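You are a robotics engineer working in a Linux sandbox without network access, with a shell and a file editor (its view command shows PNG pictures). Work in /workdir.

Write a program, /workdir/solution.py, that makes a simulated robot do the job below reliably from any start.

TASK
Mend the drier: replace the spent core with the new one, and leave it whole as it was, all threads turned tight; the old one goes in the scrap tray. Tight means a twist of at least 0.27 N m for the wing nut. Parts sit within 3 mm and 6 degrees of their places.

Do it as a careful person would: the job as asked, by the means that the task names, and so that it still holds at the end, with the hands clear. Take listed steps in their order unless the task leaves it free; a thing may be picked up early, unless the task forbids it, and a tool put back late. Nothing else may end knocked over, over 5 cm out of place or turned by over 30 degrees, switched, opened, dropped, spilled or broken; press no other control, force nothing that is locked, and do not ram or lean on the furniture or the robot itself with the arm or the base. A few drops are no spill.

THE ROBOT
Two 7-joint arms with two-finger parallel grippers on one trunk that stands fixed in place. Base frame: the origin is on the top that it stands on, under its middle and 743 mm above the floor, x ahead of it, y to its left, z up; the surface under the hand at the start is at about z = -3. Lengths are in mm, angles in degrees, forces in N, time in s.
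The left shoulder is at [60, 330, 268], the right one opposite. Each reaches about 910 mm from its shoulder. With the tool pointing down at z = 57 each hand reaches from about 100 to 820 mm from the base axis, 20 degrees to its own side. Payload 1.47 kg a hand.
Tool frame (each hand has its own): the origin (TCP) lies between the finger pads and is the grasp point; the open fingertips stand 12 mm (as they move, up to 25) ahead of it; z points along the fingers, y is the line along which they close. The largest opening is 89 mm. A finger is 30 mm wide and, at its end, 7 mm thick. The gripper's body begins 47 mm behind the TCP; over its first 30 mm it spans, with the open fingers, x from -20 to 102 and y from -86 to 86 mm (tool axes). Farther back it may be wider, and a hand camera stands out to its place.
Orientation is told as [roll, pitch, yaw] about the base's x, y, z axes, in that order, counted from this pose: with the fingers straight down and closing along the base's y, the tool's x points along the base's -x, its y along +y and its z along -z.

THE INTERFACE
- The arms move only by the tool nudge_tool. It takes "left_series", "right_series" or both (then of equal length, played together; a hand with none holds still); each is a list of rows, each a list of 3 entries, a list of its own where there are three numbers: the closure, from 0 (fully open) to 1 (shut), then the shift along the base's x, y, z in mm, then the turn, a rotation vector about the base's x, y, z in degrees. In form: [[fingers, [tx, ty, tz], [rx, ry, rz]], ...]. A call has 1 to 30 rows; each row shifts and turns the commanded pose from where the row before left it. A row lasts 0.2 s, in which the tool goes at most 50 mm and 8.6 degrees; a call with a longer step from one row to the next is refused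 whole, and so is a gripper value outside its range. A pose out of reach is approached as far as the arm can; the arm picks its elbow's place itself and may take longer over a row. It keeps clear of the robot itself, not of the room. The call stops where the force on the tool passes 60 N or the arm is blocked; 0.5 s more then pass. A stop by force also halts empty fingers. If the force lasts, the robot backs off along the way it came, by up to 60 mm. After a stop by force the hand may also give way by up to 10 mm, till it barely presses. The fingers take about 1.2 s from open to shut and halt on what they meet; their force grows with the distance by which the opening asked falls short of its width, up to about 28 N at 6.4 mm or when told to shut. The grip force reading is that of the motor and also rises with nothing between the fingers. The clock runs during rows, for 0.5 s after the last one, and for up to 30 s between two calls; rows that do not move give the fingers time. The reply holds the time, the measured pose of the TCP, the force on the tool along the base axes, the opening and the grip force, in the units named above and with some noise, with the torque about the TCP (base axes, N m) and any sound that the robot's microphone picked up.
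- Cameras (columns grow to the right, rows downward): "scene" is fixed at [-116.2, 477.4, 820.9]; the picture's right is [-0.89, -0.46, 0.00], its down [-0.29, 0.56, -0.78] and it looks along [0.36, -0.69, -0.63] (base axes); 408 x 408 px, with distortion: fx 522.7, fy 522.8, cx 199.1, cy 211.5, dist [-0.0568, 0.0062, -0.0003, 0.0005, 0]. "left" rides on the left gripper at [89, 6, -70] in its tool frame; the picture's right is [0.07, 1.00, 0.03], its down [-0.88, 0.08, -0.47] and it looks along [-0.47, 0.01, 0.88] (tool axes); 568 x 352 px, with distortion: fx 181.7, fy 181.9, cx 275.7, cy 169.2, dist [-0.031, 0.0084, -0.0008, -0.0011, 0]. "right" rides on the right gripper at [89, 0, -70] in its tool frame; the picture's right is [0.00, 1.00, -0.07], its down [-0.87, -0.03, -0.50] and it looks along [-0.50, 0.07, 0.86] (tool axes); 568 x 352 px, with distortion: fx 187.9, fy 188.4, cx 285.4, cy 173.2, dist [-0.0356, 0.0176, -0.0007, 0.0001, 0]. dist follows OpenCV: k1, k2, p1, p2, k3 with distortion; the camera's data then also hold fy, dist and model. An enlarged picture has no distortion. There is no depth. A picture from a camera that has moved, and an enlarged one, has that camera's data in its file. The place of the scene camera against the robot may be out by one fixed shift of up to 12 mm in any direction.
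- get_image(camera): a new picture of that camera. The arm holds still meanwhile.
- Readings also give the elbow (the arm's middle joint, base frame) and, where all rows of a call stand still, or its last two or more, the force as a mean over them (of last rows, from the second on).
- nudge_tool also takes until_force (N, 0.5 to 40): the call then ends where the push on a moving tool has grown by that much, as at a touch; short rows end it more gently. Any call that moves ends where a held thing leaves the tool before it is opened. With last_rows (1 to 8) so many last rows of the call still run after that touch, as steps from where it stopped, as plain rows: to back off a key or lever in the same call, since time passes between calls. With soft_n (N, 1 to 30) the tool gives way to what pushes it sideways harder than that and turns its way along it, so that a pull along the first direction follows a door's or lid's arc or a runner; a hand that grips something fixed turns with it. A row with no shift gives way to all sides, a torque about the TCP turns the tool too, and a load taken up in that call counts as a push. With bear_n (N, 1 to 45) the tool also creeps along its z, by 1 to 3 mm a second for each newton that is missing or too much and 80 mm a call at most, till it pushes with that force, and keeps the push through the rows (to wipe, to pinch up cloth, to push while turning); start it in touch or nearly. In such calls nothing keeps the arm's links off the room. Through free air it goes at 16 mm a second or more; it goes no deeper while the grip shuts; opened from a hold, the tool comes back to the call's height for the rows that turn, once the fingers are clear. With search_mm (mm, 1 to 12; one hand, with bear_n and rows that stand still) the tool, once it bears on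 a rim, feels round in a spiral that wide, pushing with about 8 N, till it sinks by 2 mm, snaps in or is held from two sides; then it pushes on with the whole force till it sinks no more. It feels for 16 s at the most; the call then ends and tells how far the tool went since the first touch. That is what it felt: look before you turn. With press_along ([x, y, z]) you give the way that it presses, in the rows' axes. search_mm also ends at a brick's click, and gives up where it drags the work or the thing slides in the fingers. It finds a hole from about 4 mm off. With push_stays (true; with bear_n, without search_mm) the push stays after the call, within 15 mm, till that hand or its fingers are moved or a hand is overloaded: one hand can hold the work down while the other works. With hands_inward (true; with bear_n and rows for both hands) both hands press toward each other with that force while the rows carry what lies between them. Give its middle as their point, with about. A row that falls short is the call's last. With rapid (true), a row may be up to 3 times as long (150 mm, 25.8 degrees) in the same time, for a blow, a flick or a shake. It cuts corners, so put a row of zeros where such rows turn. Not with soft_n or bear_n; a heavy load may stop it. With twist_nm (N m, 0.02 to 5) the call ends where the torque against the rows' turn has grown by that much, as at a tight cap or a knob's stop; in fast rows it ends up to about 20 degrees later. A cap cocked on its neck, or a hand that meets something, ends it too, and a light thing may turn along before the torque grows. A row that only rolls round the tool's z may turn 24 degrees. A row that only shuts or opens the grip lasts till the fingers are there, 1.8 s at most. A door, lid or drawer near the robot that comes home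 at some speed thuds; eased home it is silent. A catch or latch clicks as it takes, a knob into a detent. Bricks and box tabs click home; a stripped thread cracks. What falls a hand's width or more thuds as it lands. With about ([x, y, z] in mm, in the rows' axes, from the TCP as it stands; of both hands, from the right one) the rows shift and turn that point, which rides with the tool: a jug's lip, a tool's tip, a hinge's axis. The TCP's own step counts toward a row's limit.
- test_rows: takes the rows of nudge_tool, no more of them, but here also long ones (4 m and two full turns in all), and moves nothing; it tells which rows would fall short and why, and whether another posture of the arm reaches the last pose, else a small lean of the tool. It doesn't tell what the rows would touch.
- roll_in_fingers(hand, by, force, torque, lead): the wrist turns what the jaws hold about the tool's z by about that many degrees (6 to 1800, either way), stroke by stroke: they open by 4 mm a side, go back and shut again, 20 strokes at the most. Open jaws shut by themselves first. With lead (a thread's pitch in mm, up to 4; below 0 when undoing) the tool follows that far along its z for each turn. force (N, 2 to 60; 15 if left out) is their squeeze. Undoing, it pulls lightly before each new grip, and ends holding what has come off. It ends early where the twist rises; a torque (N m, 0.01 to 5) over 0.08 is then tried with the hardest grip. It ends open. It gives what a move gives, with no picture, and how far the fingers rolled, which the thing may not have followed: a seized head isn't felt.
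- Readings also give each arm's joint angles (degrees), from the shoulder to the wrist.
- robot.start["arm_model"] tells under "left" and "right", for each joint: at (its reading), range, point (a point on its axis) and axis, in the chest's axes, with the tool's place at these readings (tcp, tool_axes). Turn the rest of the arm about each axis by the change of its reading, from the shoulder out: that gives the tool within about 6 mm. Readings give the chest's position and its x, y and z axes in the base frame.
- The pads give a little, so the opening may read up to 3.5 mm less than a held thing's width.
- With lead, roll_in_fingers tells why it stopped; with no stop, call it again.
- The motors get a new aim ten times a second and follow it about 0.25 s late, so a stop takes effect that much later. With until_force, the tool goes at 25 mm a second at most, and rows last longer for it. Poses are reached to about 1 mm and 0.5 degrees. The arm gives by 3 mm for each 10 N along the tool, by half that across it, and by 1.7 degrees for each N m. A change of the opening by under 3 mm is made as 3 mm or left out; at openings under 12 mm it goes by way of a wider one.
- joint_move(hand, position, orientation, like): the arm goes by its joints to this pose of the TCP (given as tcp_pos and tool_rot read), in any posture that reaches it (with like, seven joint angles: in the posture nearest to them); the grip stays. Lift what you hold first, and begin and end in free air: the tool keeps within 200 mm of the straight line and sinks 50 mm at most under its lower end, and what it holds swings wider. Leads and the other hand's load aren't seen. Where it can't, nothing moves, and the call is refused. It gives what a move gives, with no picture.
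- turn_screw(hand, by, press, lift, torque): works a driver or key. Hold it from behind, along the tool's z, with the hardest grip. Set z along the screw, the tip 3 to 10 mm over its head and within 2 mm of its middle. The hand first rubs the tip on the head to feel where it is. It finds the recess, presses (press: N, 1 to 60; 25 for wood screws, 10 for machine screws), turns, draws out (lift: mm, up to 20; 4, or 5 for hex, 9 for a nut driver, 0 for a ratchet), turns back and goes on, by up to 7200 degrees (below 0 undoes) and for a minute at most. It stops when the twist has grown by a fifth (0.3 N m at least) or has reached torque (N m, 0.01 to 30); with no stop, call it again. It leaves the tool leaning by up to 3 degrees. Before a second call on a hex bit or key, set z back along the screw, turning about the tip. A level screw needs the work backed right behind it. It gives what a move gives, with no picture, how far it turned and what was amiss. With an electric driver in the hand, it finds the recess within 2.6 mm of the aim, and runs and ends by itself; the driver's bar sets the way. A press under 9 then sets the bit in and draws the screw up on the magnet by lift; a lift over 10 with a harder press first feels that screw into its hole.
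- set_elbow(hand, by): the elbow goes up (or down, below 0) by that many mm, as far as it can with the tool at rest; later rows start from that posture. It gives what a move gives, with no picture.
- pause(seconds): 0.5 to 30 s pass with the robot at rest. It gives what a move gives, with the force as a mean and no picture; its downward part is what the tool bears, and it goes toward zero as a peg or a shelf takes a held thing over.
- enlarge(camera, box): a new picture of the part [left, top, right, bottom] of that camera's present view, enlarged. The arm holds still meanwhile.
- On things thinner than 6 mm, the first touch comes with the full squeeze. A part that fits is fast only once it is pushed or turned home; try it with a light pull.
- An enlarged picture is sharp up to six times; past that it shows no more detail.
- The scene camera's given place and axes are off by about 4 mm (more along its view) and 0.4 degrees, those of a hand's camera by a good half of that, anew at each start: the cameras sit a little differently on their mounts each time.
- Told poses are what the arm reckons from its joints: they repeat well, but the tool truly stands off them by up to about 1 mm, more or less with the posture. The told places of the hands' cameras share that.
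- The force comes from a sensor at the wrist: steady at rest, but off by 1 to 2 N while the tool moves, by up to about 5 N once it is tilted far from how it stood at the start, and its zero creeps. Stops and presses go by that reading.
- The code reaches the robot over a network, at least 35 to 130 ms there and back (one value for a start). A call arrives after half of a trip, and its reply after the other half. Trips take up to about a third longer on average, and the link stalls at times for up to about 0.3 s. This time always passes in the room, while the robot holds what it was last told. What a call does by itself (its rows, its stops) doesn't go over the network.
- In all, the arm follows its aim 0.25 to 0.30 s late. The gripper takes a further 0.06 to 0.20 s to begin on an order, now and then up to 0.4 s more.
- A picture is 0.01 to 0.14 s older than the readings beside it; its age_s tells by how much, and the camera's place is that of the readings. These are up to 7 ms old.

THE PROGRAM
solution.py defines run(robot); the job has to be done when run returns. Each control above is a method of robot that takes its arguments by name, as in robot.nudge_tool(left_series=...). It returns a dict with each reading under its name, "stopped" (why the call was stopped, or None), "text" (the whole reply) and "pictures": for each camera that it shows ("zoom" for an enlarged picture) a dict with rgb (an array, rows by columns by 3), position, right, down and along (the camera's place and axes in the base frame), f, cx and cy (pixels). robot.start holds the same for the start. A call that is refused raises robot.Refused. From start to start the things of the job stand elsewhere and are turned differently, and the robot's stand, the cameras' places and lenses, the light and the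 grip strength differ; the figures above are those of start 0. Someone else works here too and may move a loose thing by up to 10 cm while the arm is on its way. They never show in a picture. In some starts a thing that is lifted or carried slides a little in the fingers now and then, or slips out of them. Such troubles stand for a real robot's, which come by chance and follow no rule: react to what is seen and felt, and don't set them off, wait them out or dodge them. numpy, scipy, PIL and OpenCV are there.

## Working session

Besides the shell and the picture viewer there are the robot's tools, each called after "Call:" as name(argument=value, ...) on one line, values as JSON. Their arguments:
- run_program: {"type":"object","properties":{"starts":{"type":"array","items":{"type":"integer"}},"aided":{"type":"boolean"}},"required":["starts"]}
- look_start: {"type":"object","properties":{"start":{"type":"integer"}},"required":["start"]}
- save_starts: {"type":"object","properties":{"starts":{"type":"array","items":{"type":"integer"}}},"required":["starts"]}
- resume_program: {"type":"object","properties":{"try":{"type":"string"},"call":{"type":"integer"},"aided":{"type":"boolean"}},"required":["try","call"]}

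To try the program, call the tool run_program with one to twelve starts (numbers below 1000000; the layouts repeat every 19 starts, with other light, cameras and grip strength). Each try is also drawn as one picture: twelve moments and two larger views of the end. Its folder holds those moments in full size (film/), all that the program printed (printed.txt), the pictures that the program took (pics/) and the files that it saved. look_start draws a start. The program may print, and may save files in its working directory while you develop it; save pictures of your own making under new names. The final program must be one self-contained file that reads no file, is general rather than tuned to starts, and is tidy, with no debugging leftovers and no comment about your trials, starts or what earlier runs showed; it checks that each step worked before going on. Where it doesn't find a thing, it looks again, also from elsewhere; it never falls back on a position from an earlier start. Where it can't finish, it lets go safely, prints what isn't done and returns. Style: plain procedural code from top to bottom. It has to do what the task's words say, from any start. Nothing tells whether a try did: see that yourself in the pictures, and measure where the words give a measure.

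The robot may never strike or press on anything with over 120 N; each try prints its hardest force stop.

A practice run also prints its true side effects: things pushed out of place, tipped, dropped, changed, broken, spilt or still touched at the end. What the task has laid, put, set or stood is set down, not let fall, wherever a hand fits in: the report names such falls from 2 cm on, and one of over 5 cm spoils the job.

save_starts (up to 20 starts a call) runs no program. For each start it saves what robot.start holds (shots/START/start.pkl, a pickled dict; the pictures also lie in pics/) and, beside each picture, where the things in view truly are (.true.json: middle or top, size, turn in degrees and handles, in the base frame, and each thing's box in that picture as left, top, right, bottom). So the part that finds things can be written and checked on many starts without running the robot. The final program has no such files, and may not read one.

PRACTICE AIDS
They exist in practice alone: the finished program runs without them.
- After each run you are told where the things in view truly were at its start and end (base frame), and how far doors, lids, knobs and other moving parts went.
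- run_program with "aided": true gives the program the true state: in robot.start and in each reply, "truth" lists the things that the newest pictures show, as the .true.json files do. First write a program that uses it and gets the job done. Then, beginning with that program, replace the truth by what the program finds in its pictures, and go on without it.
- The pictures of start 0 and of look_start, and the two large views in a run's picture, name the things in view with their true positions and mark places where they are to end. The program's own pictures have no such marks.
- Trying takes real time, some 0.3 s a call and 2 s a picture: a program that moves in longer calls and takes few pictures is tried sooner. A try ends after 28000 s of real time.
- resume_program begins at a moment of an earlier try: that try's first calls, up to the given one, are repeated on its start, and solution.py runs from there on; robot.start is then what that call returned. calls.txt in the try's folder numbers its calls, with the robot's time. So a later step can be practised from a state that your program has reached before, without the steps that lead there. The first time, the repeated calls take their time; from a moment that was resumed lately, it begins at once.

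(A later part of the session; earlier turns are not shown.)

View /tmp/a.png

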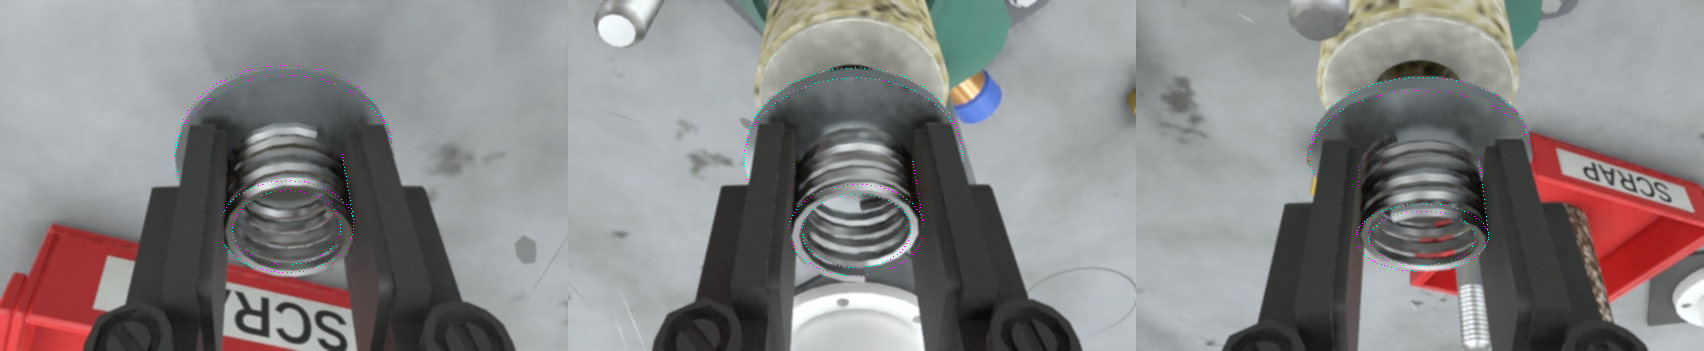

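```bash
cd /workdir && wc -l src/*.py && cat mk.sh && cat src/a_shapes.py
```

```text
  319 src/a_shapes.py
  330 src/b_vision.py
  336 src/c_motion.py
  208 src/d_survey.py
  435 src/e_handling.py
 1628 total
#!/bin/sh
# mk.sh [extra dev files] : builds solution.py
cd /workdir; cat src/*.py "$@" > solution.py; python3 -c "import ast;ast.parse(open('solution.py').read())"; wc -l solution.py
"""Replace the spent core of a filter drier.

The left hand does the work and its camera does the looking. Every thing is a set of convex
solids. The edges of these solids are fitted to the pictures, and the same solids keep the hand
clear of the things. Lengths are in mm and angles in degrees; a pose is a 4 x 4 matrix.
"""
from contextlib import suppress
from itertools import product
from types import SimpleNamespace

import cv2
import numpy as np
from numpy.linalg import inv, norm
from scipy.spatial import ConvexHull, KDTree
from scipy.spatial.transform import Rotation

UP = np.array([0.0, 0.0, 1.0])
SHOULDER = np.array([60.0, 330.0])
WIDEST = 89.0
PAST_WINGS = 52.0  # the opening at which the fingers pass round a nut's wings
HIGH = 360.0  # the hand is clear of the parts here, however they lie
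TIGHT = 0.42  # N m
SURE = 0.08  # the least score of a fit that is believed
STATIONS = [(280, -40, 400), (200, -130, 400), (420, 60, 400), (380, -200, 420), (280, 160, 400)]

# The drier at its nominal size; heights count from the seat that core and shell stand on.
SEAT_HEIGHT = 43.0
ROD_SPREAD = 62.3
ROD_TOP = 130.0
FLANGE_TOP = 119.3
CORE_LENGTH = 86.4
PEG_LENGTH = 9.0
PITCH = 1.5

# Colours as (hue, tolerance of the hue, least saturation).
GREEN = (145, 35, 0.3)
RED = (355, 30, 0.55)
BRASS = (43, 18, 0.55)
CREAM = (43, 25, 0.16)
BROWN = (28, 30, 0.22)

work = SimpleNamespace()


class Mishap(Exception):
    """A step has gone wrong; the job goes on once the things have been looked at again."""


class Trouble(Exception):
    """The job cannot go on."""


# ---------------------------------------------------------------- geometry

def pose(at=(0, 0, 0), turn=(0, 0, 0)):
    matrix = np.eye(4)
    matrix[:3, :3] = cv2.Rodrigues(np.radians(turn))[0]
    matrix[:3, 3] = at
    return matrix


def yawed(angle):
    return pose(turn=UP * angle)


def raised(matrix, by):
    return pose(UP * by) @ matrix


def apply(matrix, points):
    return points @ matrix[:3, :3].T + matrix[:3, 3]


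def unit(vectors):
    return vectors / (norm(vectors, axis=-1, keepdims=True) + 1e-12)


def turn_of(matrix):
    return Rotation.from_matrix(matrix[:3, :3]).as_rotvec(degrees=True)


def tilt_of(matrix):
    return np.degrees(np.arccos(np.clip(matrix[2, 2], -1, 1)))


def bearing(vector):
    return np.degrees(np.arctan2(vector[1], vector[0]))


def wrapped(angle, period=360):
    return (angle + period / 2) % period - period / 2


def box(xs, ys, zs):
    return np.array(list(product(xs, ys, zs)), float)


def ring(radius, z, x=0.0, y=0.0, sides=24):
    angles = np.linspace(0, 2 * np.pi, sides + 1)
    return np.c_[x + radius * np.sin(angles), y + radius * np.cos(angles), np.full(sides + 1, z)]


def lathe(profile, x=0.0, y=0.0, sides=24):
    return np.vstack([ring(radius, z, x, y, sides)[:-1] for radius, z in profile])


def cylinder(radius, zs, x=0.0, y=0.0, sides=24):
    return lathe([(radius, z) for z in zs], x, y, sides)


def slab(half_x, half_y, corner, zs):
    centres = product((corner - half_x, half_x - corner), (corner - half_y, half_y - corner))
    return np.vstack([cylinder(corner, zs, x, y, 20) for x, y in centres])


def planes_of(solid):
    return np.unique(ConvexHull(solid).equations.round(5), axis=0)


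def distance(hulls, points):
    """How far each point lies at least from the nearest solid; below zero inside."""
    return np.min([(points @ hull[:, :3].T + hull[:, 3]).max(1) for hull in hulls], axis=0)


def hidden(hulls, points, eye):
    """Which points the solids hide from the eye."""
    rays = eye - points
    covered = np.zeros(len(points), bool)
    for hull in hulls:
        rate = rays @ hull[:, :3].T + 1e-9
        crossing = -(points @ hull[:, :3].T + hull[:, 3] + 0.05) / rate
        covered |= np.where(rate < 0, crossing, 0.004).max(1) < np.where(rate > 0, crossing, 1).min(1)
    return covered


def surface(solid, spacing):
    """Points all over a solid's faces."""
    points = []
    for corners in solid[ConvexHull(solid).simplices]:
        steps = int(norm(corners - np.roll(corners, 1, 0), axis=1).max() / spacing) + 1
        a, b = np.triu_indices(steps + 1)
        points.append(np.c_[a, b - a, steps - b] @ corners / steps)
    points = np.vstack([solid] + points)
    return points[np.unique((points / spacing).round(), axis=0, return_index=True)[1]]


def edge_samples(start, end, left, right, sharp, spacing):
    """Rows of point, tangent, the normals of both faces, sharpness and weight along an edge."""
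    length = norm(end - start) / spacing
    count = max(1, round(length))
    return [np.r_[start + share * (end - start), unit(end - start), left, right, sharp, length / count]
            for share in (np.arange(count) + 0.5) / count]


def make_shape(solids, spacing, lines=(), fillers=()):
    """Edge samples and surface points of convex solids.

    Lines are drawn on the faces, each as (points, normals); fillers take up room but show no edge.
    """
    edges = []
    for solid in solids:
        hull = ConvexHull(solid)
        normals = hull.equations[:, :3]
        for face, corner in product(range(len(normals)), range(3)):
            other = hull.neighbors[face, corner]
            flatness = normals[face] @ normals[other]
            if other > face and flatness < 0.9999:
                start, end = solid[np.delete(hull.simplices[face], corner)]
                edges += edge_samples(start, end, normals[face], normals[other], flatness < 0.92, spacing)
    solids = list(solids) + list(fillers)
    hulls, corners, samples = [planes_of(solid) for solid in solids], np.vstack(solids), np.array(edges)
    samples = samples[sum(distance([hull], samples[:, :3]) < 0.1 for hull in hulls) < 2]
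    for points, normals in lines:
        for start, end, normal in zip(points, points[1:], np.broadcast_to(normals, points.shape)):
            samples = np.vstack([samples] + edge_samples(start, end, normal, normal, True, spacing))
    centre = (corners.min(0) + corners.max(0)) / 2
    return SimpleNamespace(
        points=samples[:, :3], tangents=samples[:, 3:6], left=samples[:, 6:9], right=samples[:, 9:12],
        sharp=samples[:, 12] > 0, weights=samples[:, 13], hulls=hulls, corners=corners, centre=centre,
        radius=norm(corners - centre, axis=1).max(), outlines={},
        cloud=np.vstack([surface(solid, 2.5 * spacing) for solid in solids]))


# ---------------------------------------------------------------- the things and the hand

def nut_shape():
    """The wings lie along x."""
    wing = [(6.6, 2.1), (13.2, 3.9), (21, 12.3), (21, 22.9), (16.1, 26.2), (6.6, 15.4)]
    wings = [np.vstack([box([side * x], [-2.7, 2.7], [z]) for x, z in wing]) for side in (-1, 1)]
    hub = lathe([(9.1, 0), (8.9, 11.5), (7.7, 13.3)])
    return make_shape([hub] + wings, 0.8, [(ring(4.35, 13.3), UP), (ring(4.35, 0), -UP)])


def shell_shape():
    """The ears lie along x; two flats of the hexagon face them."""
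    flange = (113.4, FLANGE_TOP)
    hexagon = lathe([(13.6, FLANGE_TOP), (13.6, 145)], sides=6)
    solids = [cylinder(35.5, (0, flange[0]), sides=40), cylinder(36.4, flange, sides=40), hexagon,
              cylinder(6.4, (145, 151.5))]
    lines = [(ring(32.5, 0), -UP)]
    for side in (-1, 1):
        solids.append(cylinder(13.7, flange, side * ROD_SPREAD))
        solids.append(np.vstack([box([side * 24], [-24.3, 24.3], flange), box([side * 62], [-11.2, 11.2], flange)]))
        lines.append((ring(4.7, FLANGE_TOP, side * ROD_SPREAD), UP))
        arc = np.radians(np.r_[-43.5:43.5:13j, 43.5:-43.5:13j, -43.5])
        outward = np.c_[np.sin(arc), side * np.cos(arc), 0 * arc]
        label = 35.8 * outward + np.outer([48.1] * 13 + [81.4] * 13 + [48.1], UP)
        lines.append((label, outward))
    return make_shape(solids, 2, lines)


def core_shape():
    body = cylinder(26.6, (0.2, CORE_LENGTH - 0.6), sides=32)
    return make_shape([body], 1.5, [(ring(11.7, CORE_LENGTH), UP), (ring(11.7, 0), -UP)])


def plate_shape():
    """A disc with the peg below and the spring above."""
    solids = [cylinder(10.5, (0, PEG_LENGTH)), cylinder(25.7, (PEG_LENGTH, 12.8), sides=32), cylinder(14, (12.8, 32))]
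    return make_shape(solids, 1, [(ring(11.3, 32), UP)])


def base_shape():
    """The rods and the pipes lie along x."""
    solids = [slab(92.4, 65.3, 13.7, (-SEAT_HEIGHT, -39.6)), slab(77.7, 43.6, 27, (-9, -0.5)),
              cylinder(41.4, (-0.5, 8.3), sides=40), lathe([(10.5, 8.3), (8.6, 17)])]
    for side in (-1, 1):
        solids.append(lathe([(4.05, -0.5), (4.05, 128.6), (3, ROD_TOP)], side * ROD_SPREAD, sides=20))
        along_x = pose((0, 0, -22.7), (0, side * 90, 0))
        solids += [apply(along_x, cylinder(12.7, (96.8, 111.4))), apply(along_x, cylinder(11, (30, 96.8)))]
    return make_shape(solids, 2, [(ring(37.9, 8.3, sides=40), UP)], [cylinder(36, (-39.6, -9))])


def tray_shape():
    walls = [box([side * 75, side * 71], [-71, 71], [0, 35]) for side in (-1, 1)]
    walls += [box([-75, 75], [side * 75, side * 71], [0, 35]) for side in (-1, 1)]
    floor = box([-70.5, 70.5], [-70.5, 70.5], [4.2])[[0, 1, 3, 2, 0]]
    return make_shape(walls, 2.5, [(floor, UP)], [box([-70, 70], [-70, 70], [0, 4])])


def leaflet_shape():
    """A folded card that stands like a tent, its ridge along x; the hand keeps well off the ridge."""
    foot = box([-209, 209], [-96, 96], [0])
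    shape = make_shape([np.vstack([foot, box([-209, 209], [53], [264])])], 4)
    shape.cloud = surface(np.vstack([foot, box([-220, 220], [40, 60], [280])]), 8)
    return shape


def finger_advance(opening):
    """How far the linkage has carried the fingers forward at this opening."""
    return np.sqrt(55 ** 2 - (opening / 2 - 9.03) ** 2) - 42.04


def finger_poses(opening):
    return [yawed(angle) @ pose((0, opening / 2, finger_advance(opening))) for angle in (0, 180)]


def finger_shape():
    """Pad, plate and rib; y counts outward from the pad's face."""
    solids = []
    for half, tip, corner, ys in (14.6, 10.6, 2.5, (0, 1.95)), (15.9, 11.3, 3, (1.95, 6.9)), (7.8, 4.9, 7.3, (6.9, 13.9)):
        solids.append(slab(half, 20, corner, ys)[:, [0, 2, 1]] + UP * (tip - 20))
    link = np.vstack([box([-10, 10], [12], [-60, -25]), box([-10, 10], [45], [-75, -45])])
    return make_shape(solids, 1.5, fillers=[box([-17, 17], [-1, 18], [-60, -24]), link])


def hand_solids(opening):
    """The room that hand and wrist take up, in the tool's frame."""
    face, tip, elbow = opening / 2, finger_advance(opening), 53 + 0.39 * opening
    solids = []
    for side in np.array([1, 1, 1]), np.array([1, -1, 1]):
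        solids += [side * box([-16, 16], [face, face + 7], [tip - 30, tip + 11.3]),
                   side * box([-8, 8], [face, face + 14], [tip - 30, tip + 5]),
                   side * box([-17, 17], [face, face + 18], [tip - 45, tip - 24]),
                   side * np.vstack([box([-10, 10], [face + 14], [-80, tip - 22]), box([-10, 10], [elbow], [-80, -35])])]
    camera = box([-10, 22], [-18, 18], [-32, 8]) + work.mount[:3, 3]
    return solids + [np.vstack([box([-23, 23], [-52, 52], [-47]), box([-38, 38], [-52, 52], [-155, -85])]),
                     np.vstack([camera, box([25], [-12, 12], [-100, -65])]),
                     box([-56, 0], [-25, 25], [-122, -83]),
                     cylinder(48, (-300, -155), sides=8)]


def trunk_shape():
    """The arms' pedestals, the parked right shoulder and the foot of the camera mast, in the base frame."""
    solids = [cylinder(56, (0, 105), -5), box([-110, 28], [-31, 31], [105, 138]), box([-62, -15], [-22, 22], [138, 330]),
              cylinder(52, (225, 330), 10, -305)]
    for y, top in (-330, 330), (330, 230):
        solids += [cylinder(66, (8, top), 60, y), box([-25, 145], [y - 85, y + 85], [0, 8])]
    return make_shape(solids, 3.2)


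def make_thing(name, shape, colour=None, fallen=(), period=180):
    """Fallen are the ways it can lie, as (tilt, roll); period is the yaw after which it looks the same."""
    thing = SimpleNamespace(name=name, shape=shape, colour=colour, rests=[(0, 0), *fallen], period=period,
                            size=np.ones(3), pose=None, clues=[], in_doubt=True, set_down=False)
    work.things.append(thing)
    return thing


def sized(thing, at=None):
    """The matrix that takes a thing's shape into the room."""
    return (thing.pose if at is None else at) @ np.diag([*thing.size, 1])


def middle(thing, at=None):
    return apply(sized(thing, at), thing.shape.centre)


def lowest(thing, at=None):
    return apply(sized(thing, at), thing.shape.corners)[:, 2].min()


def highest(thing):
    return apply(sized(thing), thing.shape.corners)[:, 2].max()


def others(*things):
    """All further things whose places are known."""
    return [other for other in work.things if other.pose is not None and all(other is not thing for thing in things)]
```

```bash
cd /workdir && cat src/b_vision.py
```

```text
# ---------------------------------------------------------------- seeing

def camera_pose(picture):
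    matrix = pose(picture["position"])
    matrix[:3, :3] = Rotation.from_matrix(np.c_[picture["right"], picture["down"], picture["along"]]).as_matrix()
    return matrix


def lens_of(picture):
    return SimpleNamespace(focal=np.array([picture["f"], picture.get("fy", picture["f"])]),
                           centre=np.array([picture["cx"], picture["cy"]]),
                           dist=picture.get("dist"), size=np.array(picture["rgb"].shape[1::-1]))


def project(lens, points):
    """Pixels of points that are given in the camera's frame."""
    flat = points[..., :2] / np.maximum(points[..., 2:], 5)
    if lens.dist is not None:
        k1, k2, p1, p2, k3 = lens.dist
        r2 = np.minimum((flat ** 2).sum(-1, keepdims=True), 4.5)
        flat = flat * (1 + r2 * (k1 + r2 * (k2 + r2 * k3)) + 2 * flat @ [[p2], [p1]]) + r2 * [p2, p1]
    return lens.centre + lens.focal * flat


def in_picture(lens, pixels):
    return ((pixels > 3) & (pixels < lens.size - 4)).all(-1)


def make_view(picture, opening, gain=1):
    """A picture with the tool's pose, the fingers in it and the pixels that the hand leaves free."""
    tool = camera_pose(picture) @ inv(work.told_mount)
    view = SimpleNamespace(tool=tool, lens=lens_of(picture), maps={},
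                           image=cv2.GaussianBlur(np.float32(gain * picture["rgb"]), (0, 0), 0.8),
                           free=np.ones(picture["rgb"].shape[:2], np.uint8))
    view.fingers = [SimpleNamespace(shape=work.finger, size=np.ones(3), pose=tool @ at) for at in finger_poses(opening)]
    for solid in hand_solids(opening)[:9]:
        pixels = project(view.lens, apply(inv(work.mount), solid)).astype(np.int32)
        cv2.fillConvexPoly(view.free, cv2.convexHull(pixels), 0)
    return view


def to_camera(view):
    return inv(view.tool @ work.mount)


def outline(shape, eye):
    """Numbers of the edge samples that show from the eye, which is given in the shape's frame."""
    rays = eye - shape.points
    left, right = (rays * shape.left).sum(1) > 0, (rays * shape.right).sum(1) > 0
    chosen = np.flatnonzero((left != right) | (shape.sharp & left))
    return chosen[~hidden(shape.hulls, shape.points[chosen], eye)]


def in_sight(view, points, things):
    """Which points of the room are in the picture and not behind one of the things."""
    eye = (view.tool @ work.mount)[:3, 3]
    seen = in_picture(view.lens, project(view.lens, apply(to_camera(view), points)))
    for thing in things:
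        off_ray = norm(np.cross(unit(points - eye), middle(thing) - eye), axis=1)
        near = np.flatnonzero(seen & (off_ray < thing.shape.radius * thing.size.max()))
        if len(near):
            back = inv(sized(thing))
            seen[near] = ~hidden(thing.shape.hulls, apply(back, points[near]), apply(back, eye))
    return seen


def edge_pixels(view, matrix, points, tangents):
    """Pixels of edge samples and the edges' normals in the picture."""
    pixels = project(view.lens, apply(matrix, points))
    along = unit(project(view.lens, apply(matrix, points + 0.05 * tangents)) - pixels)
    return pixels, along[:, ::-1] * [-1, 1]


def match_edges(view, thing, reach):
    """For each visible edge sample, the likeliest edge of the picture within reach pixels."""
    shape, matrix = thing.shape, to_camera(view) @ sized(thing)
    chosen = outline(shape, inv(matrix)[:3, 3])
    in_front = [other for other in others() + view.fingers if other is not thing]
    chosen = chosen[in_sight(view, apply(sized(thing), shape.points[chosen]), in_front)]
    if len(chosen) < 5:
        return None
    pixels, normals = edge_pixels(view, matrix, shape.points[chosen], shape.tangents[chosen])
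    offsets = np.arange(-reach - 1, reach + 1.1, 0.5)
    profile = 0
    for aside in (-3, -1.5, 0, 1.5, 3):
        grid = (pixels + aside * normals[:, ::-1] * [-1, 1])[:, None] + normals[:, None] * offsets[:, None]
        profile += cv2.remap(view.image, grid.astype(np.float32), None, cv2.INTER_LINEAR, borderMode=cv2.BORDER_REPLICATE)
    slope = norm(profile[:, 2:] - profile[:, :-2], axis=2) / 5
    before, here, after, offsets = slope[:, :-2], slope[:, 1:-1], slope[:, 2:], offsets[2:-2]
    peak = (here > before) & (here >= after)
    best = np.arange(len(chosen)), (peak * here / (here + 10) * np.exp(-(offsets / reach) ** 2)).argmax(1)
    between = 0.25 * (before - after)[best] / np.minimum((before - 2 * here + after)[best], -1e-6)
    found = pixels + normals * (offsets[best[1]] + np.clip(between, -0.25, 0.25))[:, None]
    return SimpleNamespace(view=view, thing=thing, points=shape.points[chosen], normals=normals, found=found,
                           weights=shape.weights[chosen], trust=(peak * here ** 2 / (here ** 2 + 25))[best])


def misses(matches):
    return np.concatenate([
        ((project(m.view.lens, apply(to_camera(m.view) @ sized(m.thing), m.points)) - m.found) * m.normals).sum(1)
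        for m in matches])


def adjust(pairs, place, spreads, reaches):
    """Bring things onto the edges in views, given as pairs; returns the share of the edges that fit.

    place(numbers) sets the poses; the numbers are expected at zero, give or take their spreads.
    """
    numbers, prior = np.zeros(len(spreads)), np.diag(8 / np.square(spreads))
    for reach in reaches:
        place(numbers)
        matches = [match for match in (match_edges(view, thing, reach) for view, thing in pairs) if match]
        if not matches:
            return 0.0
        weights = np.concatenate([match.weights for match in matches])
        trust = np.concatenate([match.trust for match in matches])
        miss, rates = misses(matches), []
        for nudge in 1e-3 * np.eye(len(numbers)):
            place(numbers + nudge)
            rates.append((misses(matches) - miss) / 1e-3)
        rates, step = np.array(rates), 0 * numbers
        for _ in range(6):
            pull = rates * weights * trust / (1 + ((miss + step @ rates) * 3 / reach) ** 2) ** 2
            step = -np.linalg.solve(pull @ rates.T + prior, pull @ miss + prior @ numbers)
        numbers += step
    place(numbers)
    return weights[(abs(miss + step @ rates) < 1.3) & (trust > 0.25)].sum() / (weights.sum() + 5)


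def fit(thing, views, spreads=(10, 10, 10, 10, 10, 10), reaches=(8, 6, 4, 3, 2.5), axes=np.eye(4)):
    """Refine a thing's pose; spreads are for shifts along the axes and for turns round them."""
    pivot = axes.copy()
    pivot[:3, 3] = middle(thing)
    start = inv(pivot) @ thing.pose

    def place(numbers):
        thing.pose = pivot @ pose(numbers[:3], numbers[3:]) @ start

    return adjust([(view, thing) for view in views], place, spreads, reaches)


def fit_with_size(thing, views, stretches, reaches=(10, 8, 6, 4, 3, 2.5)):
    """Refine place, yaw and size of a thing on the table; each stretch is a way in which it may grow."""
    start, size = thing.pose, thing.size

    def place(numbers):
        thing.pose = start @ pose(numbers[:3], UP * numbers[3])
        thing.size = size + numbers[4:] @ np.array(stretches) / 100

    return adjust([(view, thing) for view in views], place, [20, 20, 1.5, 10] + [5] * len(stretches), reaches)


def edge_maps(view, shrink):
    """For eight directions, how well an edge runs that way near each pixel of the shrunk picture."""
    if shrink not in view.maps:
        image = cv2.resize(view.image, None, fx=1 / shrink, fy=1 / shrink, interpolation=cv2.INTER_AREA)
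        slope = (cv2.Sobel(image, -1, 1, 0) + 1j * cv2.Sobel(image, -1, 0, 1)) / 8
        doubled = (slope ** 2).sum(2) / ((abs(slope) ** 2).sum(2) + 12)
        maps = np.array([np.maximum((doubled * np.exp(-0.25j * np.pi * k)).real, 0) ** 2 for k in range(8)], np.float32)
        view.maps[shrink] = np.array([cv2.GaussianBlur(one, (0, 0), 0.8) for one in maps - maps.mean(0)])
    return view.maps[shrink]


def colour_map(view, colour):
    """How much each pixel looks like the colour, the table counting as grey; no colour means grey."""
    if colour not in view.maps:
        hue, saturation, value = cv2.split(cv2.cvtColor(view.image / work.grey, cv2.COLOR_RGB2HSV))
        if colour is None:
            like = np.clip(2 - saturation / 0.14, 0, 1)
        else:
            like = np.clip(3 - 2 * abs(wrapped(hue - colour[0])) / colour[1], 0, 1)
            like *= np.clip(2 * saturation / colour[2] - 0.7, 0, 1) * (value > 0.15)
        view.maps[colour] = cv2.GaussianBlur(like, (0, 0), 1)
    return view.maps[colour]


def sketch(shape, eye):
    """A few edge samples that stand for the outline as seen from about there."""
    key = (*(7 * unit(eye - shape.centre)).round(), round(3 * np.log(norm(eye - shape.centre))))
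    if key not in shape.outlines:
        chosen = outline(shape, eye)
        lengths = np.cumsum(np.r_[0, shape.weights[chosen]])
        picks = np.searchsorted(lengths, (np.arange(64) + 0.5) / 64 * lengths[-1]) - 1
        shape.outlines[key] = chosen[picks] if len(chosen) else chosen
    return shape.outlines[key]


def likeness(thing, views, at, shifts=np.zeros((1, 3)), grain=1.5):
    """How well edges and colour bear out the thing at a pose under each shift; grain is the slack in mm."""
    shape, edges, colours, seen = thing.shape, 0, 0, np.full(len(shifts), 24.0)
    for view in views:
        matrix = to_camera(view) @ sized(thing, at)
        depth = apply(matrix, shape.centre)[2]
        if depth < 40:
            continue
        chosen = sketch(shape, inv(matrix)[:3, 3])
        points, inward = shape.points[chosen], -unit(shape.left[chosen] + shape.right[chosen])
        pixels, normals = edge_pixels(view, matrix, points, shape.tangents[chosen])
        inward = project(view.lens, apply(matrix, points + 2 * inward)) - pixels
        way = (np.arctan2(normals[:, 1], normals[:, 0]) * 8 / np.pi).round().astype(int) % 8
        pixels = project(view.lens, apply(matrix, points) + (shifts @ to_camera(view)[:3, :3].T)[:, None])
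        inside = in_picture(view.lens, pixels)
        column, row = np.clip(pixels + 0.5 + inward, 0, view.lens.size - 1).astype(int).transpose(2, 0, 1)
        inside &= view.free[row, column] > 0
        colours += (colour_map(view, thing.colour)[row, column] * inside).sum(1)
        shrink = int(np.clip(round(grain * view.lens.focal[0] / depth / 2.5), 1, 8))
        maps = edge_maps(view, shrink)
        last = np.array(maps.shape[:0:-1]) - 1
        column, row = np.clip((pixels + 0.5) / shrink, 0, last).astype(int).transpose(2, 0, 1)
        edges += (maps[way, row, column] * inside).sum(1)
        seen += np.where(inside.any(1), 0.7 * inside.sum(1) + 0.3 * len(chosen), 0)
    return edges / seen * (0.15 + np.minimum(1.3 * colours / seen, 0.85))


def search(thing, views, starts, span, rises=(0,)):
    """Shift each start pose level by up to span and up by the rises; returns (likeness, pose), the best first."""
    grain = max(2.0, thing.shape.radius / 16)
    steps = grain * np.arange(-np.ceil(span / grain), np.ceil(span / grain) + 1)
    shifts, found = box(steps, steps, rises), []
    for start in starts:
        scores = likeness(thing, views, start, shifts, grain)
        found.append((scores.max(), pose(shifts[scores.argmax()]) @ start))
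    return best_first(found)


def best_first(entries):
    return sorted(entries, key=lambda entry: -entry[0])


def spun(thing, at):
    """The thing turned round its own axis into each pose that looks different."""
    return [at @ yawed(yaw) for yaw in range(0, thing.period, 10)]


def nearest_twin(thing, at, other):
    """Of the poses that look the same, the one that is turned least from the other pose."""
    return at @ yawed(thing.period * round(turn_of(inv(at) @ other)[2] / thing.period))


def resting(thing, turn, place, floor):
    """The pose of a thing that is turned so and lies with its middle over the place."""
    at = pose(np.r_[place[:2] - middle(thing, turn)[:2], 0]) @ turn
    return raised(at, floor - lowest(thing, at))


def rest_poses(thing, rests, place, floor):
    """The thing in each of the rests and at each yaw that looks different."""
    poses = []
    for tilt, roll in rests:
        turn, period = pose(turn=(tilt, 0, 0)) @ yawed(roll), 360 if tilt % 180 else thing.period
        poses += [resting(thing, yawed(yaw) @ turn, place, floor) for yaw in range(0, period, 10)]
    return poses


def any_poses(thing, place):
    """The thing turned in all ways, with its middle at the place."""
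    turns = [yawed(yaw) @ pose(turn=(tilt, 0, 0)) @ yawed(roll)
             for tilt in range(10, 180, 16)
             for yaw in np.arange(0, 360, 16 / np.sin(np.radians(tilt)))
             for roll in range(0, thing.period, 18)]
    return [pose(place - middle(thing, turn)) @ turn for turn in turns]


def table_grid(xs, ys, height=0.0, step=8):
    return box(np.arange(*xs, step), np.arange(*ys, step), [work.table + height])


def outside(places, things):
    """How far each place lies at least outside all the things."""
    return np.min([distance(thing.shape.hulls, apply(inv(sized(thing)), places)) for thing in things]
                  + [np.full(len(places), np.inf)], axis=0)


def votes_at(places, views, maps, things):
    """The mean of the views' maps at each place that the things leave in sight."""
    votes, seen = 0, 0.5
    for view, values in zip(views, maps):
        pixels = project(view.lens, apply(to_camera(view), places))
        column, line = np.clip(pixels, 0, view.lens.size - 1).astype(int).T
        sight = in_sight(view, places, things) & (view.free[line, column] > 0)
        votes, seen = votes + sight * values[line, column], seen + sight
    return votes / seen


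def likely_spots(thing, views, spots, height, count):
    """Those of the spots over which, at that height, the views show most of the thing's colour."""
    spots, maps = spots[outside(spots + height * UP, others(thing)) > min(0.4 * height, 15)], []
    for view in views:
        like = colour_map(view, thing.colour)
        if thing.colour is None:
            like = like * edge_maps(view, 1).max(0)
        blur = 0.25 * thing.shape.radius * view.lens.focal[0] / (view.tool[2, 3] + 70 - work.table - height)
        maps.append(np.sqrt(cv2.GaussianBlur(like * view.free, (0, 0), blur)))
    votes, chosen = votes_at(spots + height * UP, views, maps, others(thing)), []
    while len(chosen) < count and votes.max() > 0.1:
        chosen.append(spots[votes.argmax()])
        votes[norm(spots - chosen[-1], axis=1) < 15 + 0.4 * thing.shape.radius] = 0
    return chosen


def sweep(thing, views, rests, spots, count):
    """Search the spots for a thing that rests on them; returns (likeness, pose) for the likely ones."""
    height = np.mean([middle(thing, at)[2] for at in rest_poses(thing, rests, np.zeros(3), 0)])
    return best_first(search(thing, views, rest_poses(thing, rests, spot, spot[2]), 12 + 0.25 * thing.shape.radius)[0]
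                      for spot in likely_spots(thing, views, spots, height, count))


def plausible(thing):
    """Whether a part lies above the table, outside the drier's base and not in the place of its twin."""
    twins = [other for other in others(thing) if other.shape is thing.shape]
    return (lowest(thing) > work.table - 8 and outside(apply(sized(thing), thing.shape.cloud), [work.base]).min() > -8
            and all(norm(middle(twin) - middle(thing)) > 12 for twin in twins))


def identify(thing, views, starts, span, rises=(0,)):
    """Fit a thing from the likeliest of the start poses; returns how well the views bear it out, or zero."""
    before, size, tried = thing.pose, thing.size, []
    results = [(SURE, before, size)]
    for _, start in search(thing, views, starts, span, rises)[:max(4, len(starts) // 4)]:
        turns = [norm(turn_of(inv(other) @ nearest_twin(thing, start, other))) for other in tried]
        if len(tried) < 8 and min(turns + [180]) > 15:
            tried.append(start)
            thing.pose, thing.size = start, size
            share = fit_with_size(thing, views, np.eye(3)) if thing is work.tray else fit(thing, views)
            score = share * likeness(thing, views, thing.pose)[0] * plausible(thing)
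            results.append((score, nearest_twin(thing, thing.pose, before), thing.size))
    score, thing.pose, thing.size = best_first(results)[0]
    return score if score > SURE else 0.0
```

```bash
cd /workdir && cat src/c_motion.py
```

```text
# ---------------------------------------------------------------- moving

def note(reading):
    """Take over the left arm's readings; returns why the call was stopped, if it was."""
    turn = Rotation.from_euler("xyz", reading["left_tool_rot"], degrees=True).as_rotvec(degrees=True)
    work.tool = pose(reading["left_tcp_pos"], turn) @ pose(turn=(0, 180, 0))
    work.opening, work.wrist = reading["left_gripper_width"], reading["left_joint angles"][6]
    work.twist, work.reading = reading["left_ft_torque"][2], reading
    if work.held:
        work.held.pose = work.tool @ work.grip
    return reading.get("stopped")


def row(shift=(0, 0, 0), turn=(0, 0, 0)):
    return [work.closure, [float(x) for x in shift], [float(x) for x in turn]]


def play(rows, **options):
    """Play any number of rows; returns why they were stopped, if they were."""
    for first in range(0, len(rows), 30):
        opening, thing = work.opening, work.held
        stopped = note(work.robot.nudge_tool(left_series=rows[first:first + 30], **options))
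        if thing and work.opening < opening - 3:
            note(work.robot.pause(seconds=2))
            if work.opening < 2:
                thing.clues.append(thing.pose)
                thing.pose = None
                let_go()
            raise Mishap(f"the {thing.name} has slipped")
        if stopped:
            return stopped
    return None


def jaw_row(opening):
    work.closure = float(np.clip(1 - opening / WIDEST, 0, 1))
    return row()


def set_jaws(opening):
    if abs(opening - WIDEST * (1 - work.closure)) > 1 or opening > work.opening + 3:
        play([jaw_row(opening)])


def let_go():
    work.held = None
    play([jaw_row(max(work.opening + 12, 26))])


def pointing_down(at, yaw, lean=(0, 0, 0)):
    return pose(at, lean) @ yawed(yaw) @ pose(turn=(0, 180, 0))


def lean_of(tool):
    return unit(np.cross(-UP, tool[:3, 2])) * (180 - tilt_of(tool))


def yaw_of(tool):
    return bearing(-(pose(turn=-lean_of(tool)) @ tool)[:3, 0])


def wrist_at(tool):
    """The last joint's angle at a pose, reckoned from its present one."""
    swing = bearing(tool[:2, 3] - SHOULDER) - bearing(work.tool[:2, 3] - SHOULDER)
    return wrapped(work.wrist + yaw_of(tool) - yaw_of(work.tool) - swing)


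def between(start, end, stride, angle):
    """Poses on the straight way to the end, turning the way round that the wrist allows."""
    shift, lean = end[:3, 3] - start[:3, 3], lean_of(end) - lean_of(start)
    turn = wrist_at(end) - wrist_at(start) + bearing(end[:2, 3] - SHOULDER) - bearing(start[:2, 3] - SHOULDER)
    count = int(max(norm(shift) / stride, (abs(turn) + norm(lean)) / angle)) + 1
    return [pointing_down(start[:3, 3] + share * shift, yaw_of(start) + share * turn, lean_of(start) + share * lean)
            for share in np.arange(1, count + 1) / count]


def steps_through(corners, stride, angle):
    steps = [work.tool]
    for corner in corners:
        if not np.allclose(corner, steps[-1], atol=1e-6):
            steps += between(steps[-1], corner, stride, angle)
    return steps


def rows_through(corners, stride=40, angle=8):
    steps = steps_through(corners, stride, angle)
    return [row((step - last)[:3, 3], turn_of(step @ inv(last))) for last, step in zip(steps, steps[1:])] or [row()]


def past_edge(points):
    """How far the points lie beyond the table's far edge, where other furniture begins."""
    return points[:, :2] @ work.edge[:2] - work.edge[2]


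def in_reach(corners):
    """Whether the arm can follow the corners with the hand over its own table."""
    hand = np.vstack(hand_solids(WIDEST))
    if max(past_edge(apply(step, hand)).max() for step in steps_through(corners, 40, 15)[1:] + corners) > -12:
        return False
    try:
        return "every row is in reach" in work.robot.test_rows(left_series=rows_through(corners, 150, 40))["text"]
    except work.robot.Refused:
        return False


def spin_rows(angle, rise=0.0, pace=23):
    """Rows that roll the tool round its own axis, anticlockwise as seen from above."""
    count = int(abs(angle) / pace) + 1
    return [row(UP * rise / count, UP * angle / count)] * count


def feel_to(target, force):
    """Go slowly to the target; returns why the hand stopped on the way, if it did."""
    return play(rows_through([target], 5, 2), until_force=force)


def settle_on(target):
    """Take out what is left between the tool and a target close by."""
    for _ in range(3):
        if norm(target[:2, 3] - work.tool[:2, 3]) < 0.5 and norm(turn_of(target @ inv(work.tool))) < 0.4:
            return
        play(rows_through([target], 10, 4))


# ---------------------------------------------------------------- keeping clear

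def cells_of(points):
    return tuple(np.clip((points[:, :2] + [300, 900]) / 2, 0, [649, 899]).round().astype(int).T)


def room_round(*left_out):
    """The known things as a tree of points, and as maps of their heights with a narrow and a wide margin."""
    cloud = np.vstack([apply(sized(thing), thing.shape.cloud) for thing in others(*left_out)])
    heights = np.full((650, 900), work.table, np.float32)
    np.maximum.at(heights, cells_of(cloud), cloud[:, 2])
    narrow, wide = (cv2.dilate(heights, cv2.getStructuringElement(cv2.MORPH_ELLIPSE, (size, size))) for size in (5, 15))
    return SimpleNamespace(tree=KDTree(cloud, balanced_tree=False), narrow=narrow, wide=wide)


def depth(heights, points):
    """How far the points reach under the map of heights."""
    return (heights[cells_of(points)] - points[:, 2]).max()


def hand_cloud(opening):
    opening = 2 * round(min(opening, WIDEST) / 2)
    if opening not in work.hand_clouds:
        work.hand_clouds[opening] = np.vstack([surface(solid, 7) for solid in hand_solids(opening)])
    return work.hand_clouds[opening]


def outward(tool):
    return unit(np.r_[tool[:2, 3] - SHOULDER, 0])


def arm_cloud(tool, opening):
    """Points on the hand, and on the end of the forearm, which joins the wrist from the elbow's side."""
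    axis, to_elbow = tool[:3, 2], unit(0.6 * UP - outward(tool))
    joint = tool[:3, 3] - 247 * axis + 76 * unit(to_elbow - (to_elbow @ axis) * axis)
    balls = [joint + length * to_elbow + 58 * work.ball for length in (0, 50, 100)]
    return np.vstack([apply(tool, hand_cloud(opening))] + balls)


def hand_level(tool, opening):
    """The highest table over which the hand has room; only its fingertips may touch."""
    cloud = hand_cloud(opening)
    return (apply(tool, cloud)[:, 2] + np.where(cloud[:, 2] > -25, 2.5, -8)).min()


def way_in(room, tool, opening):
    """Poses back along the tool's axis, up to the first one from which the way up is free."""
    poses = [tool]
    while len(poses) < 16 and depth(room.narrow, apply(poses[-1], hand_cloud(opening))) > 3:
        poses.append(poses[-1] @ pose(-8 * UP))
    return poses


def crowding(room, tool, opening):
    """What it costs to bring the hand to a pose; endless where there is no room."""
    if tool[:3, 2] @ outward(tool) > 0.6 or hand_level(tool, opening) < work.table:
        return np.inf
    cost = 0.0
    for step in way_in(room, tool, opening):
        points = arm_cloud(raised(step, 3), opening)
        gaps = room.tree.query(points, distance_upper_bound=30)[0]
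        if gaps.min() < 4 or past_edge(points).max() > -18:
            return np.inf
        cost += 4 * sum(np.sqrt((gaps < margin).sum()) for margin in (8, 16, 30))
    return cost


def wrist_cost(tool):
    wrist = wrist_at(tool)
    return np.inf if abs(wrist) > 171 else abs(wrist - work.wrist) / 12 + max(0, abs(wrist) - 140) / 2


def route(target):
    """The corners of the way to a target: out, up, across, down and in."""
    room = room_round(work.held)
    start, end = (way_in(room, tool, work.opening)[-1] for tool in (work.tool, target))
    load = apply(sized(work.held, work.grip), work.held.shape.cloud) if work.held else np.zeros((1, 3))
    level = max(step[2, 3] + depth(room.wide, np.vstack([arm_cloud(step, work.opening), apply(step, load)]))
                for step in [start] + between(start, end, 10, 6))
    far = norm(end[:2, 3] - start[:2, 3]) > 120 and not work.held
    level = max(level + 18, end[2, 3], work.table + 190 * far)
    return [start, raised(start, max(0, level - start[2, 3])), raised(end, level - end[2, 3]), end, target]


def follow(corners):
    stopped = play(rows_through(corners, 22 if work.held else 42))
    if stopped:
        raise Mishap("the hand was " + stopped)


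def travel(target):
    """Go to the target over whatever is in the way, with a look before a long way down."""
    corners = route(target)
    if corners[2][2, 3] - 40 > target[2, 3] and target[2, 3] < work.table + 180:
        follow(corners[:3])
        watch_for_moved_things()
        corners = corners[3:]
    follow(corners)
    if norm(target[:3, 3] - work.tool[:3, 3]) > 12:
        raise Mishap("the hand has fallen short of its target")


def best_in_reach(options, corners_of):
    """Of (cost, ...) options, the cheapest one whose corners the arm can follow."""
    for option in sorted(options, key=lambda option: option[0])[:150]:
        if option[0] < np.inf and in_reach(corners_of(option)):
            return option
    return None


def straighten_arm():
    """In free air, take out the sideways lean that the elbow gathers over many moves."""
    joints = work.reading["left_joint angles"]
    if abs(joints[2]) > 20 and abs(work.wrist) < 142:
        upright = [-float(bearing(outward(work.tool))), joints[1], 0, joints[3], 0, joints[5], joints[6]]
        with suppress(work.robot.Refused):
            note(work.robot.joint_move(hand="left", position=work.reading["left_tcp_pos"],
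                                       orientation=work.reading["left_tool_rot"], like=upright))


def withdraw():
    """Take the hand high up over the table and set it upright."""
    tools = [pointing_down(at, yaw) for at in STATIONS for yaw in range(0, 360, 30)]
    best = best_in_reach([(norm(tool[:3, 3] - work.tool[:3, 3]) + wrist_cost(tool), tool) for tool in tools],
                         lambda option: route(option[1]))
    travel(best[1] if best else raised(work.tool, 150))


def park_right_arm():
    """Take the right arm up and out to its side."""
    rise = max(0.0, 470 - work.robot.start["right_tcp_pos"][2])
    note(work.robot.nudge_tool(right_series=[[0, [0, 0, rise / 8], [0, 0, 0]]] * 8))
    for place in [440, -715, 440], [400, -660, 470], [420, -560, 470]:
        with suppress(work.robot.Refused):
            if not note(work.robot.joint_move(hand="right", position=place, orientation=[0, 0, -45],
                                              like=[120, -10, -165, 85, -3, 85, -90])):
                return
    raise Trouble("the right arm cannot make room")


# ---------------------------------------------------------------- looking

def wide_view():
    return make_view(work.robot.get_image(camera="left")["pictures"]["left"], work.opening)


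def close_view(point, radius):
    """An enlarged picture of a ball round the point."""
    spot = apply(inv(work.tool @ work.told_mount), point)
    size = work.lens.size
    half = size * np.clip(radius * work.lens.focal[0] * norm(spot) / spot[2] ** 2 / size[1], 1 / 11, 1 / 2)
    centre = np.clip(project(work.lens, spot), half, size - half)
    corners = [int(x) for x in np.r_[centre - half, centre + half]]
    return make_view(work.robot.enlarge(camera="left", box=corners)["pictures"]["zoom"], work.opening, work.gain)


def view_of(thing, slack=15):
    return close_view(middle(thing), max(0.85 * thing.shape.radius * thing.size[0], 28) + slack)


def look_round(at, take=lambda: [wide_view()]):
    """Views from one place in four directions."""
    side = 1 if work.wrist > 0 else -1
    first = pointing_down(at, 135 * side - wrist_at(pointing_down(at, 0)))
    if not in_reach(route(first) + [first @ yawed(270 * side)]):
        return []
    travel(first)
    set_jaws(WIDEST)
    views = take()
    for _ in range(3):
        play(spin_rows(-90 * side))
        views += take()
    straighten_arm()
    return views


def views_from_above(thing, slack=15, least=0.0):
    """Two close views of a thing from sides that lie well apart, with the hand at least that high."""
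    room, centre, views, options = room_round(), middle(thing), [], []
    probes = apply(sized(thing), thing.shape.cloud[::len(thing.shape.cloud) // 30])
    least = max(least, highest(thing) + 65, work.table + 115)
    for yaw, height, back in product(range(0, 360, 30), (0, 65, 155), (-70, 0, 80)):
        tool = pointing_down((*centre[:2], least + height), yaw) @ pose((back, 0, 0))
        sight = in_sight(SimpleNamespace(tool=tool, lens=work.lens), probes, others(thing)).mean()
        if sight > 0.3:
            options.append((crowding(room, tool, WIDEST) + height / 4 + abs(back) / 2 - 150 * sight, tool, yaw))
    for _ in range(2):
        best = best_in_reach([(cost + wrist_cost(tool), tool, yaw) for cost, tool, yaw in options],
                             lambda option: route(option[1]))
        if best:
            travel(best[1])
            set_jaws(WIDEST)
            views.append(view_of(thing, slack))
            straighten_arm()
            options = [option for option in options if abs(wrapped(option[2] - best[2])) > 75]
    return views


def watch_for_moved_things():
    """See that nobody has moved one of the tall things on the table round the hand."""
    near = [thing for thing in (work.tray, work.fresh, work.shell)
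            if thing is not work.held and thing.pose is not None and thing.pose[2, 3] < work.table + 8
            and norm(thing.pose[:2, 3] - work.tool[:2, 3]) < 300]
    views = [wide_view()] if near else []
    for thing in near:
        before, starts = thing.pose, spun(thing, thing.pose)
        (there, _), (anywhere, at) = search(thing, views, starts, 8)[0], search(thing, views, starts, 110)[0]
        if anywhere > 1.6 * there and identify(thing, views, [at], 4) and norm((thing.pose - before)[:2, 3]) > 12:
            raise Mishap(f"the {thing.name} has been moved")
        thing.pose = before
```

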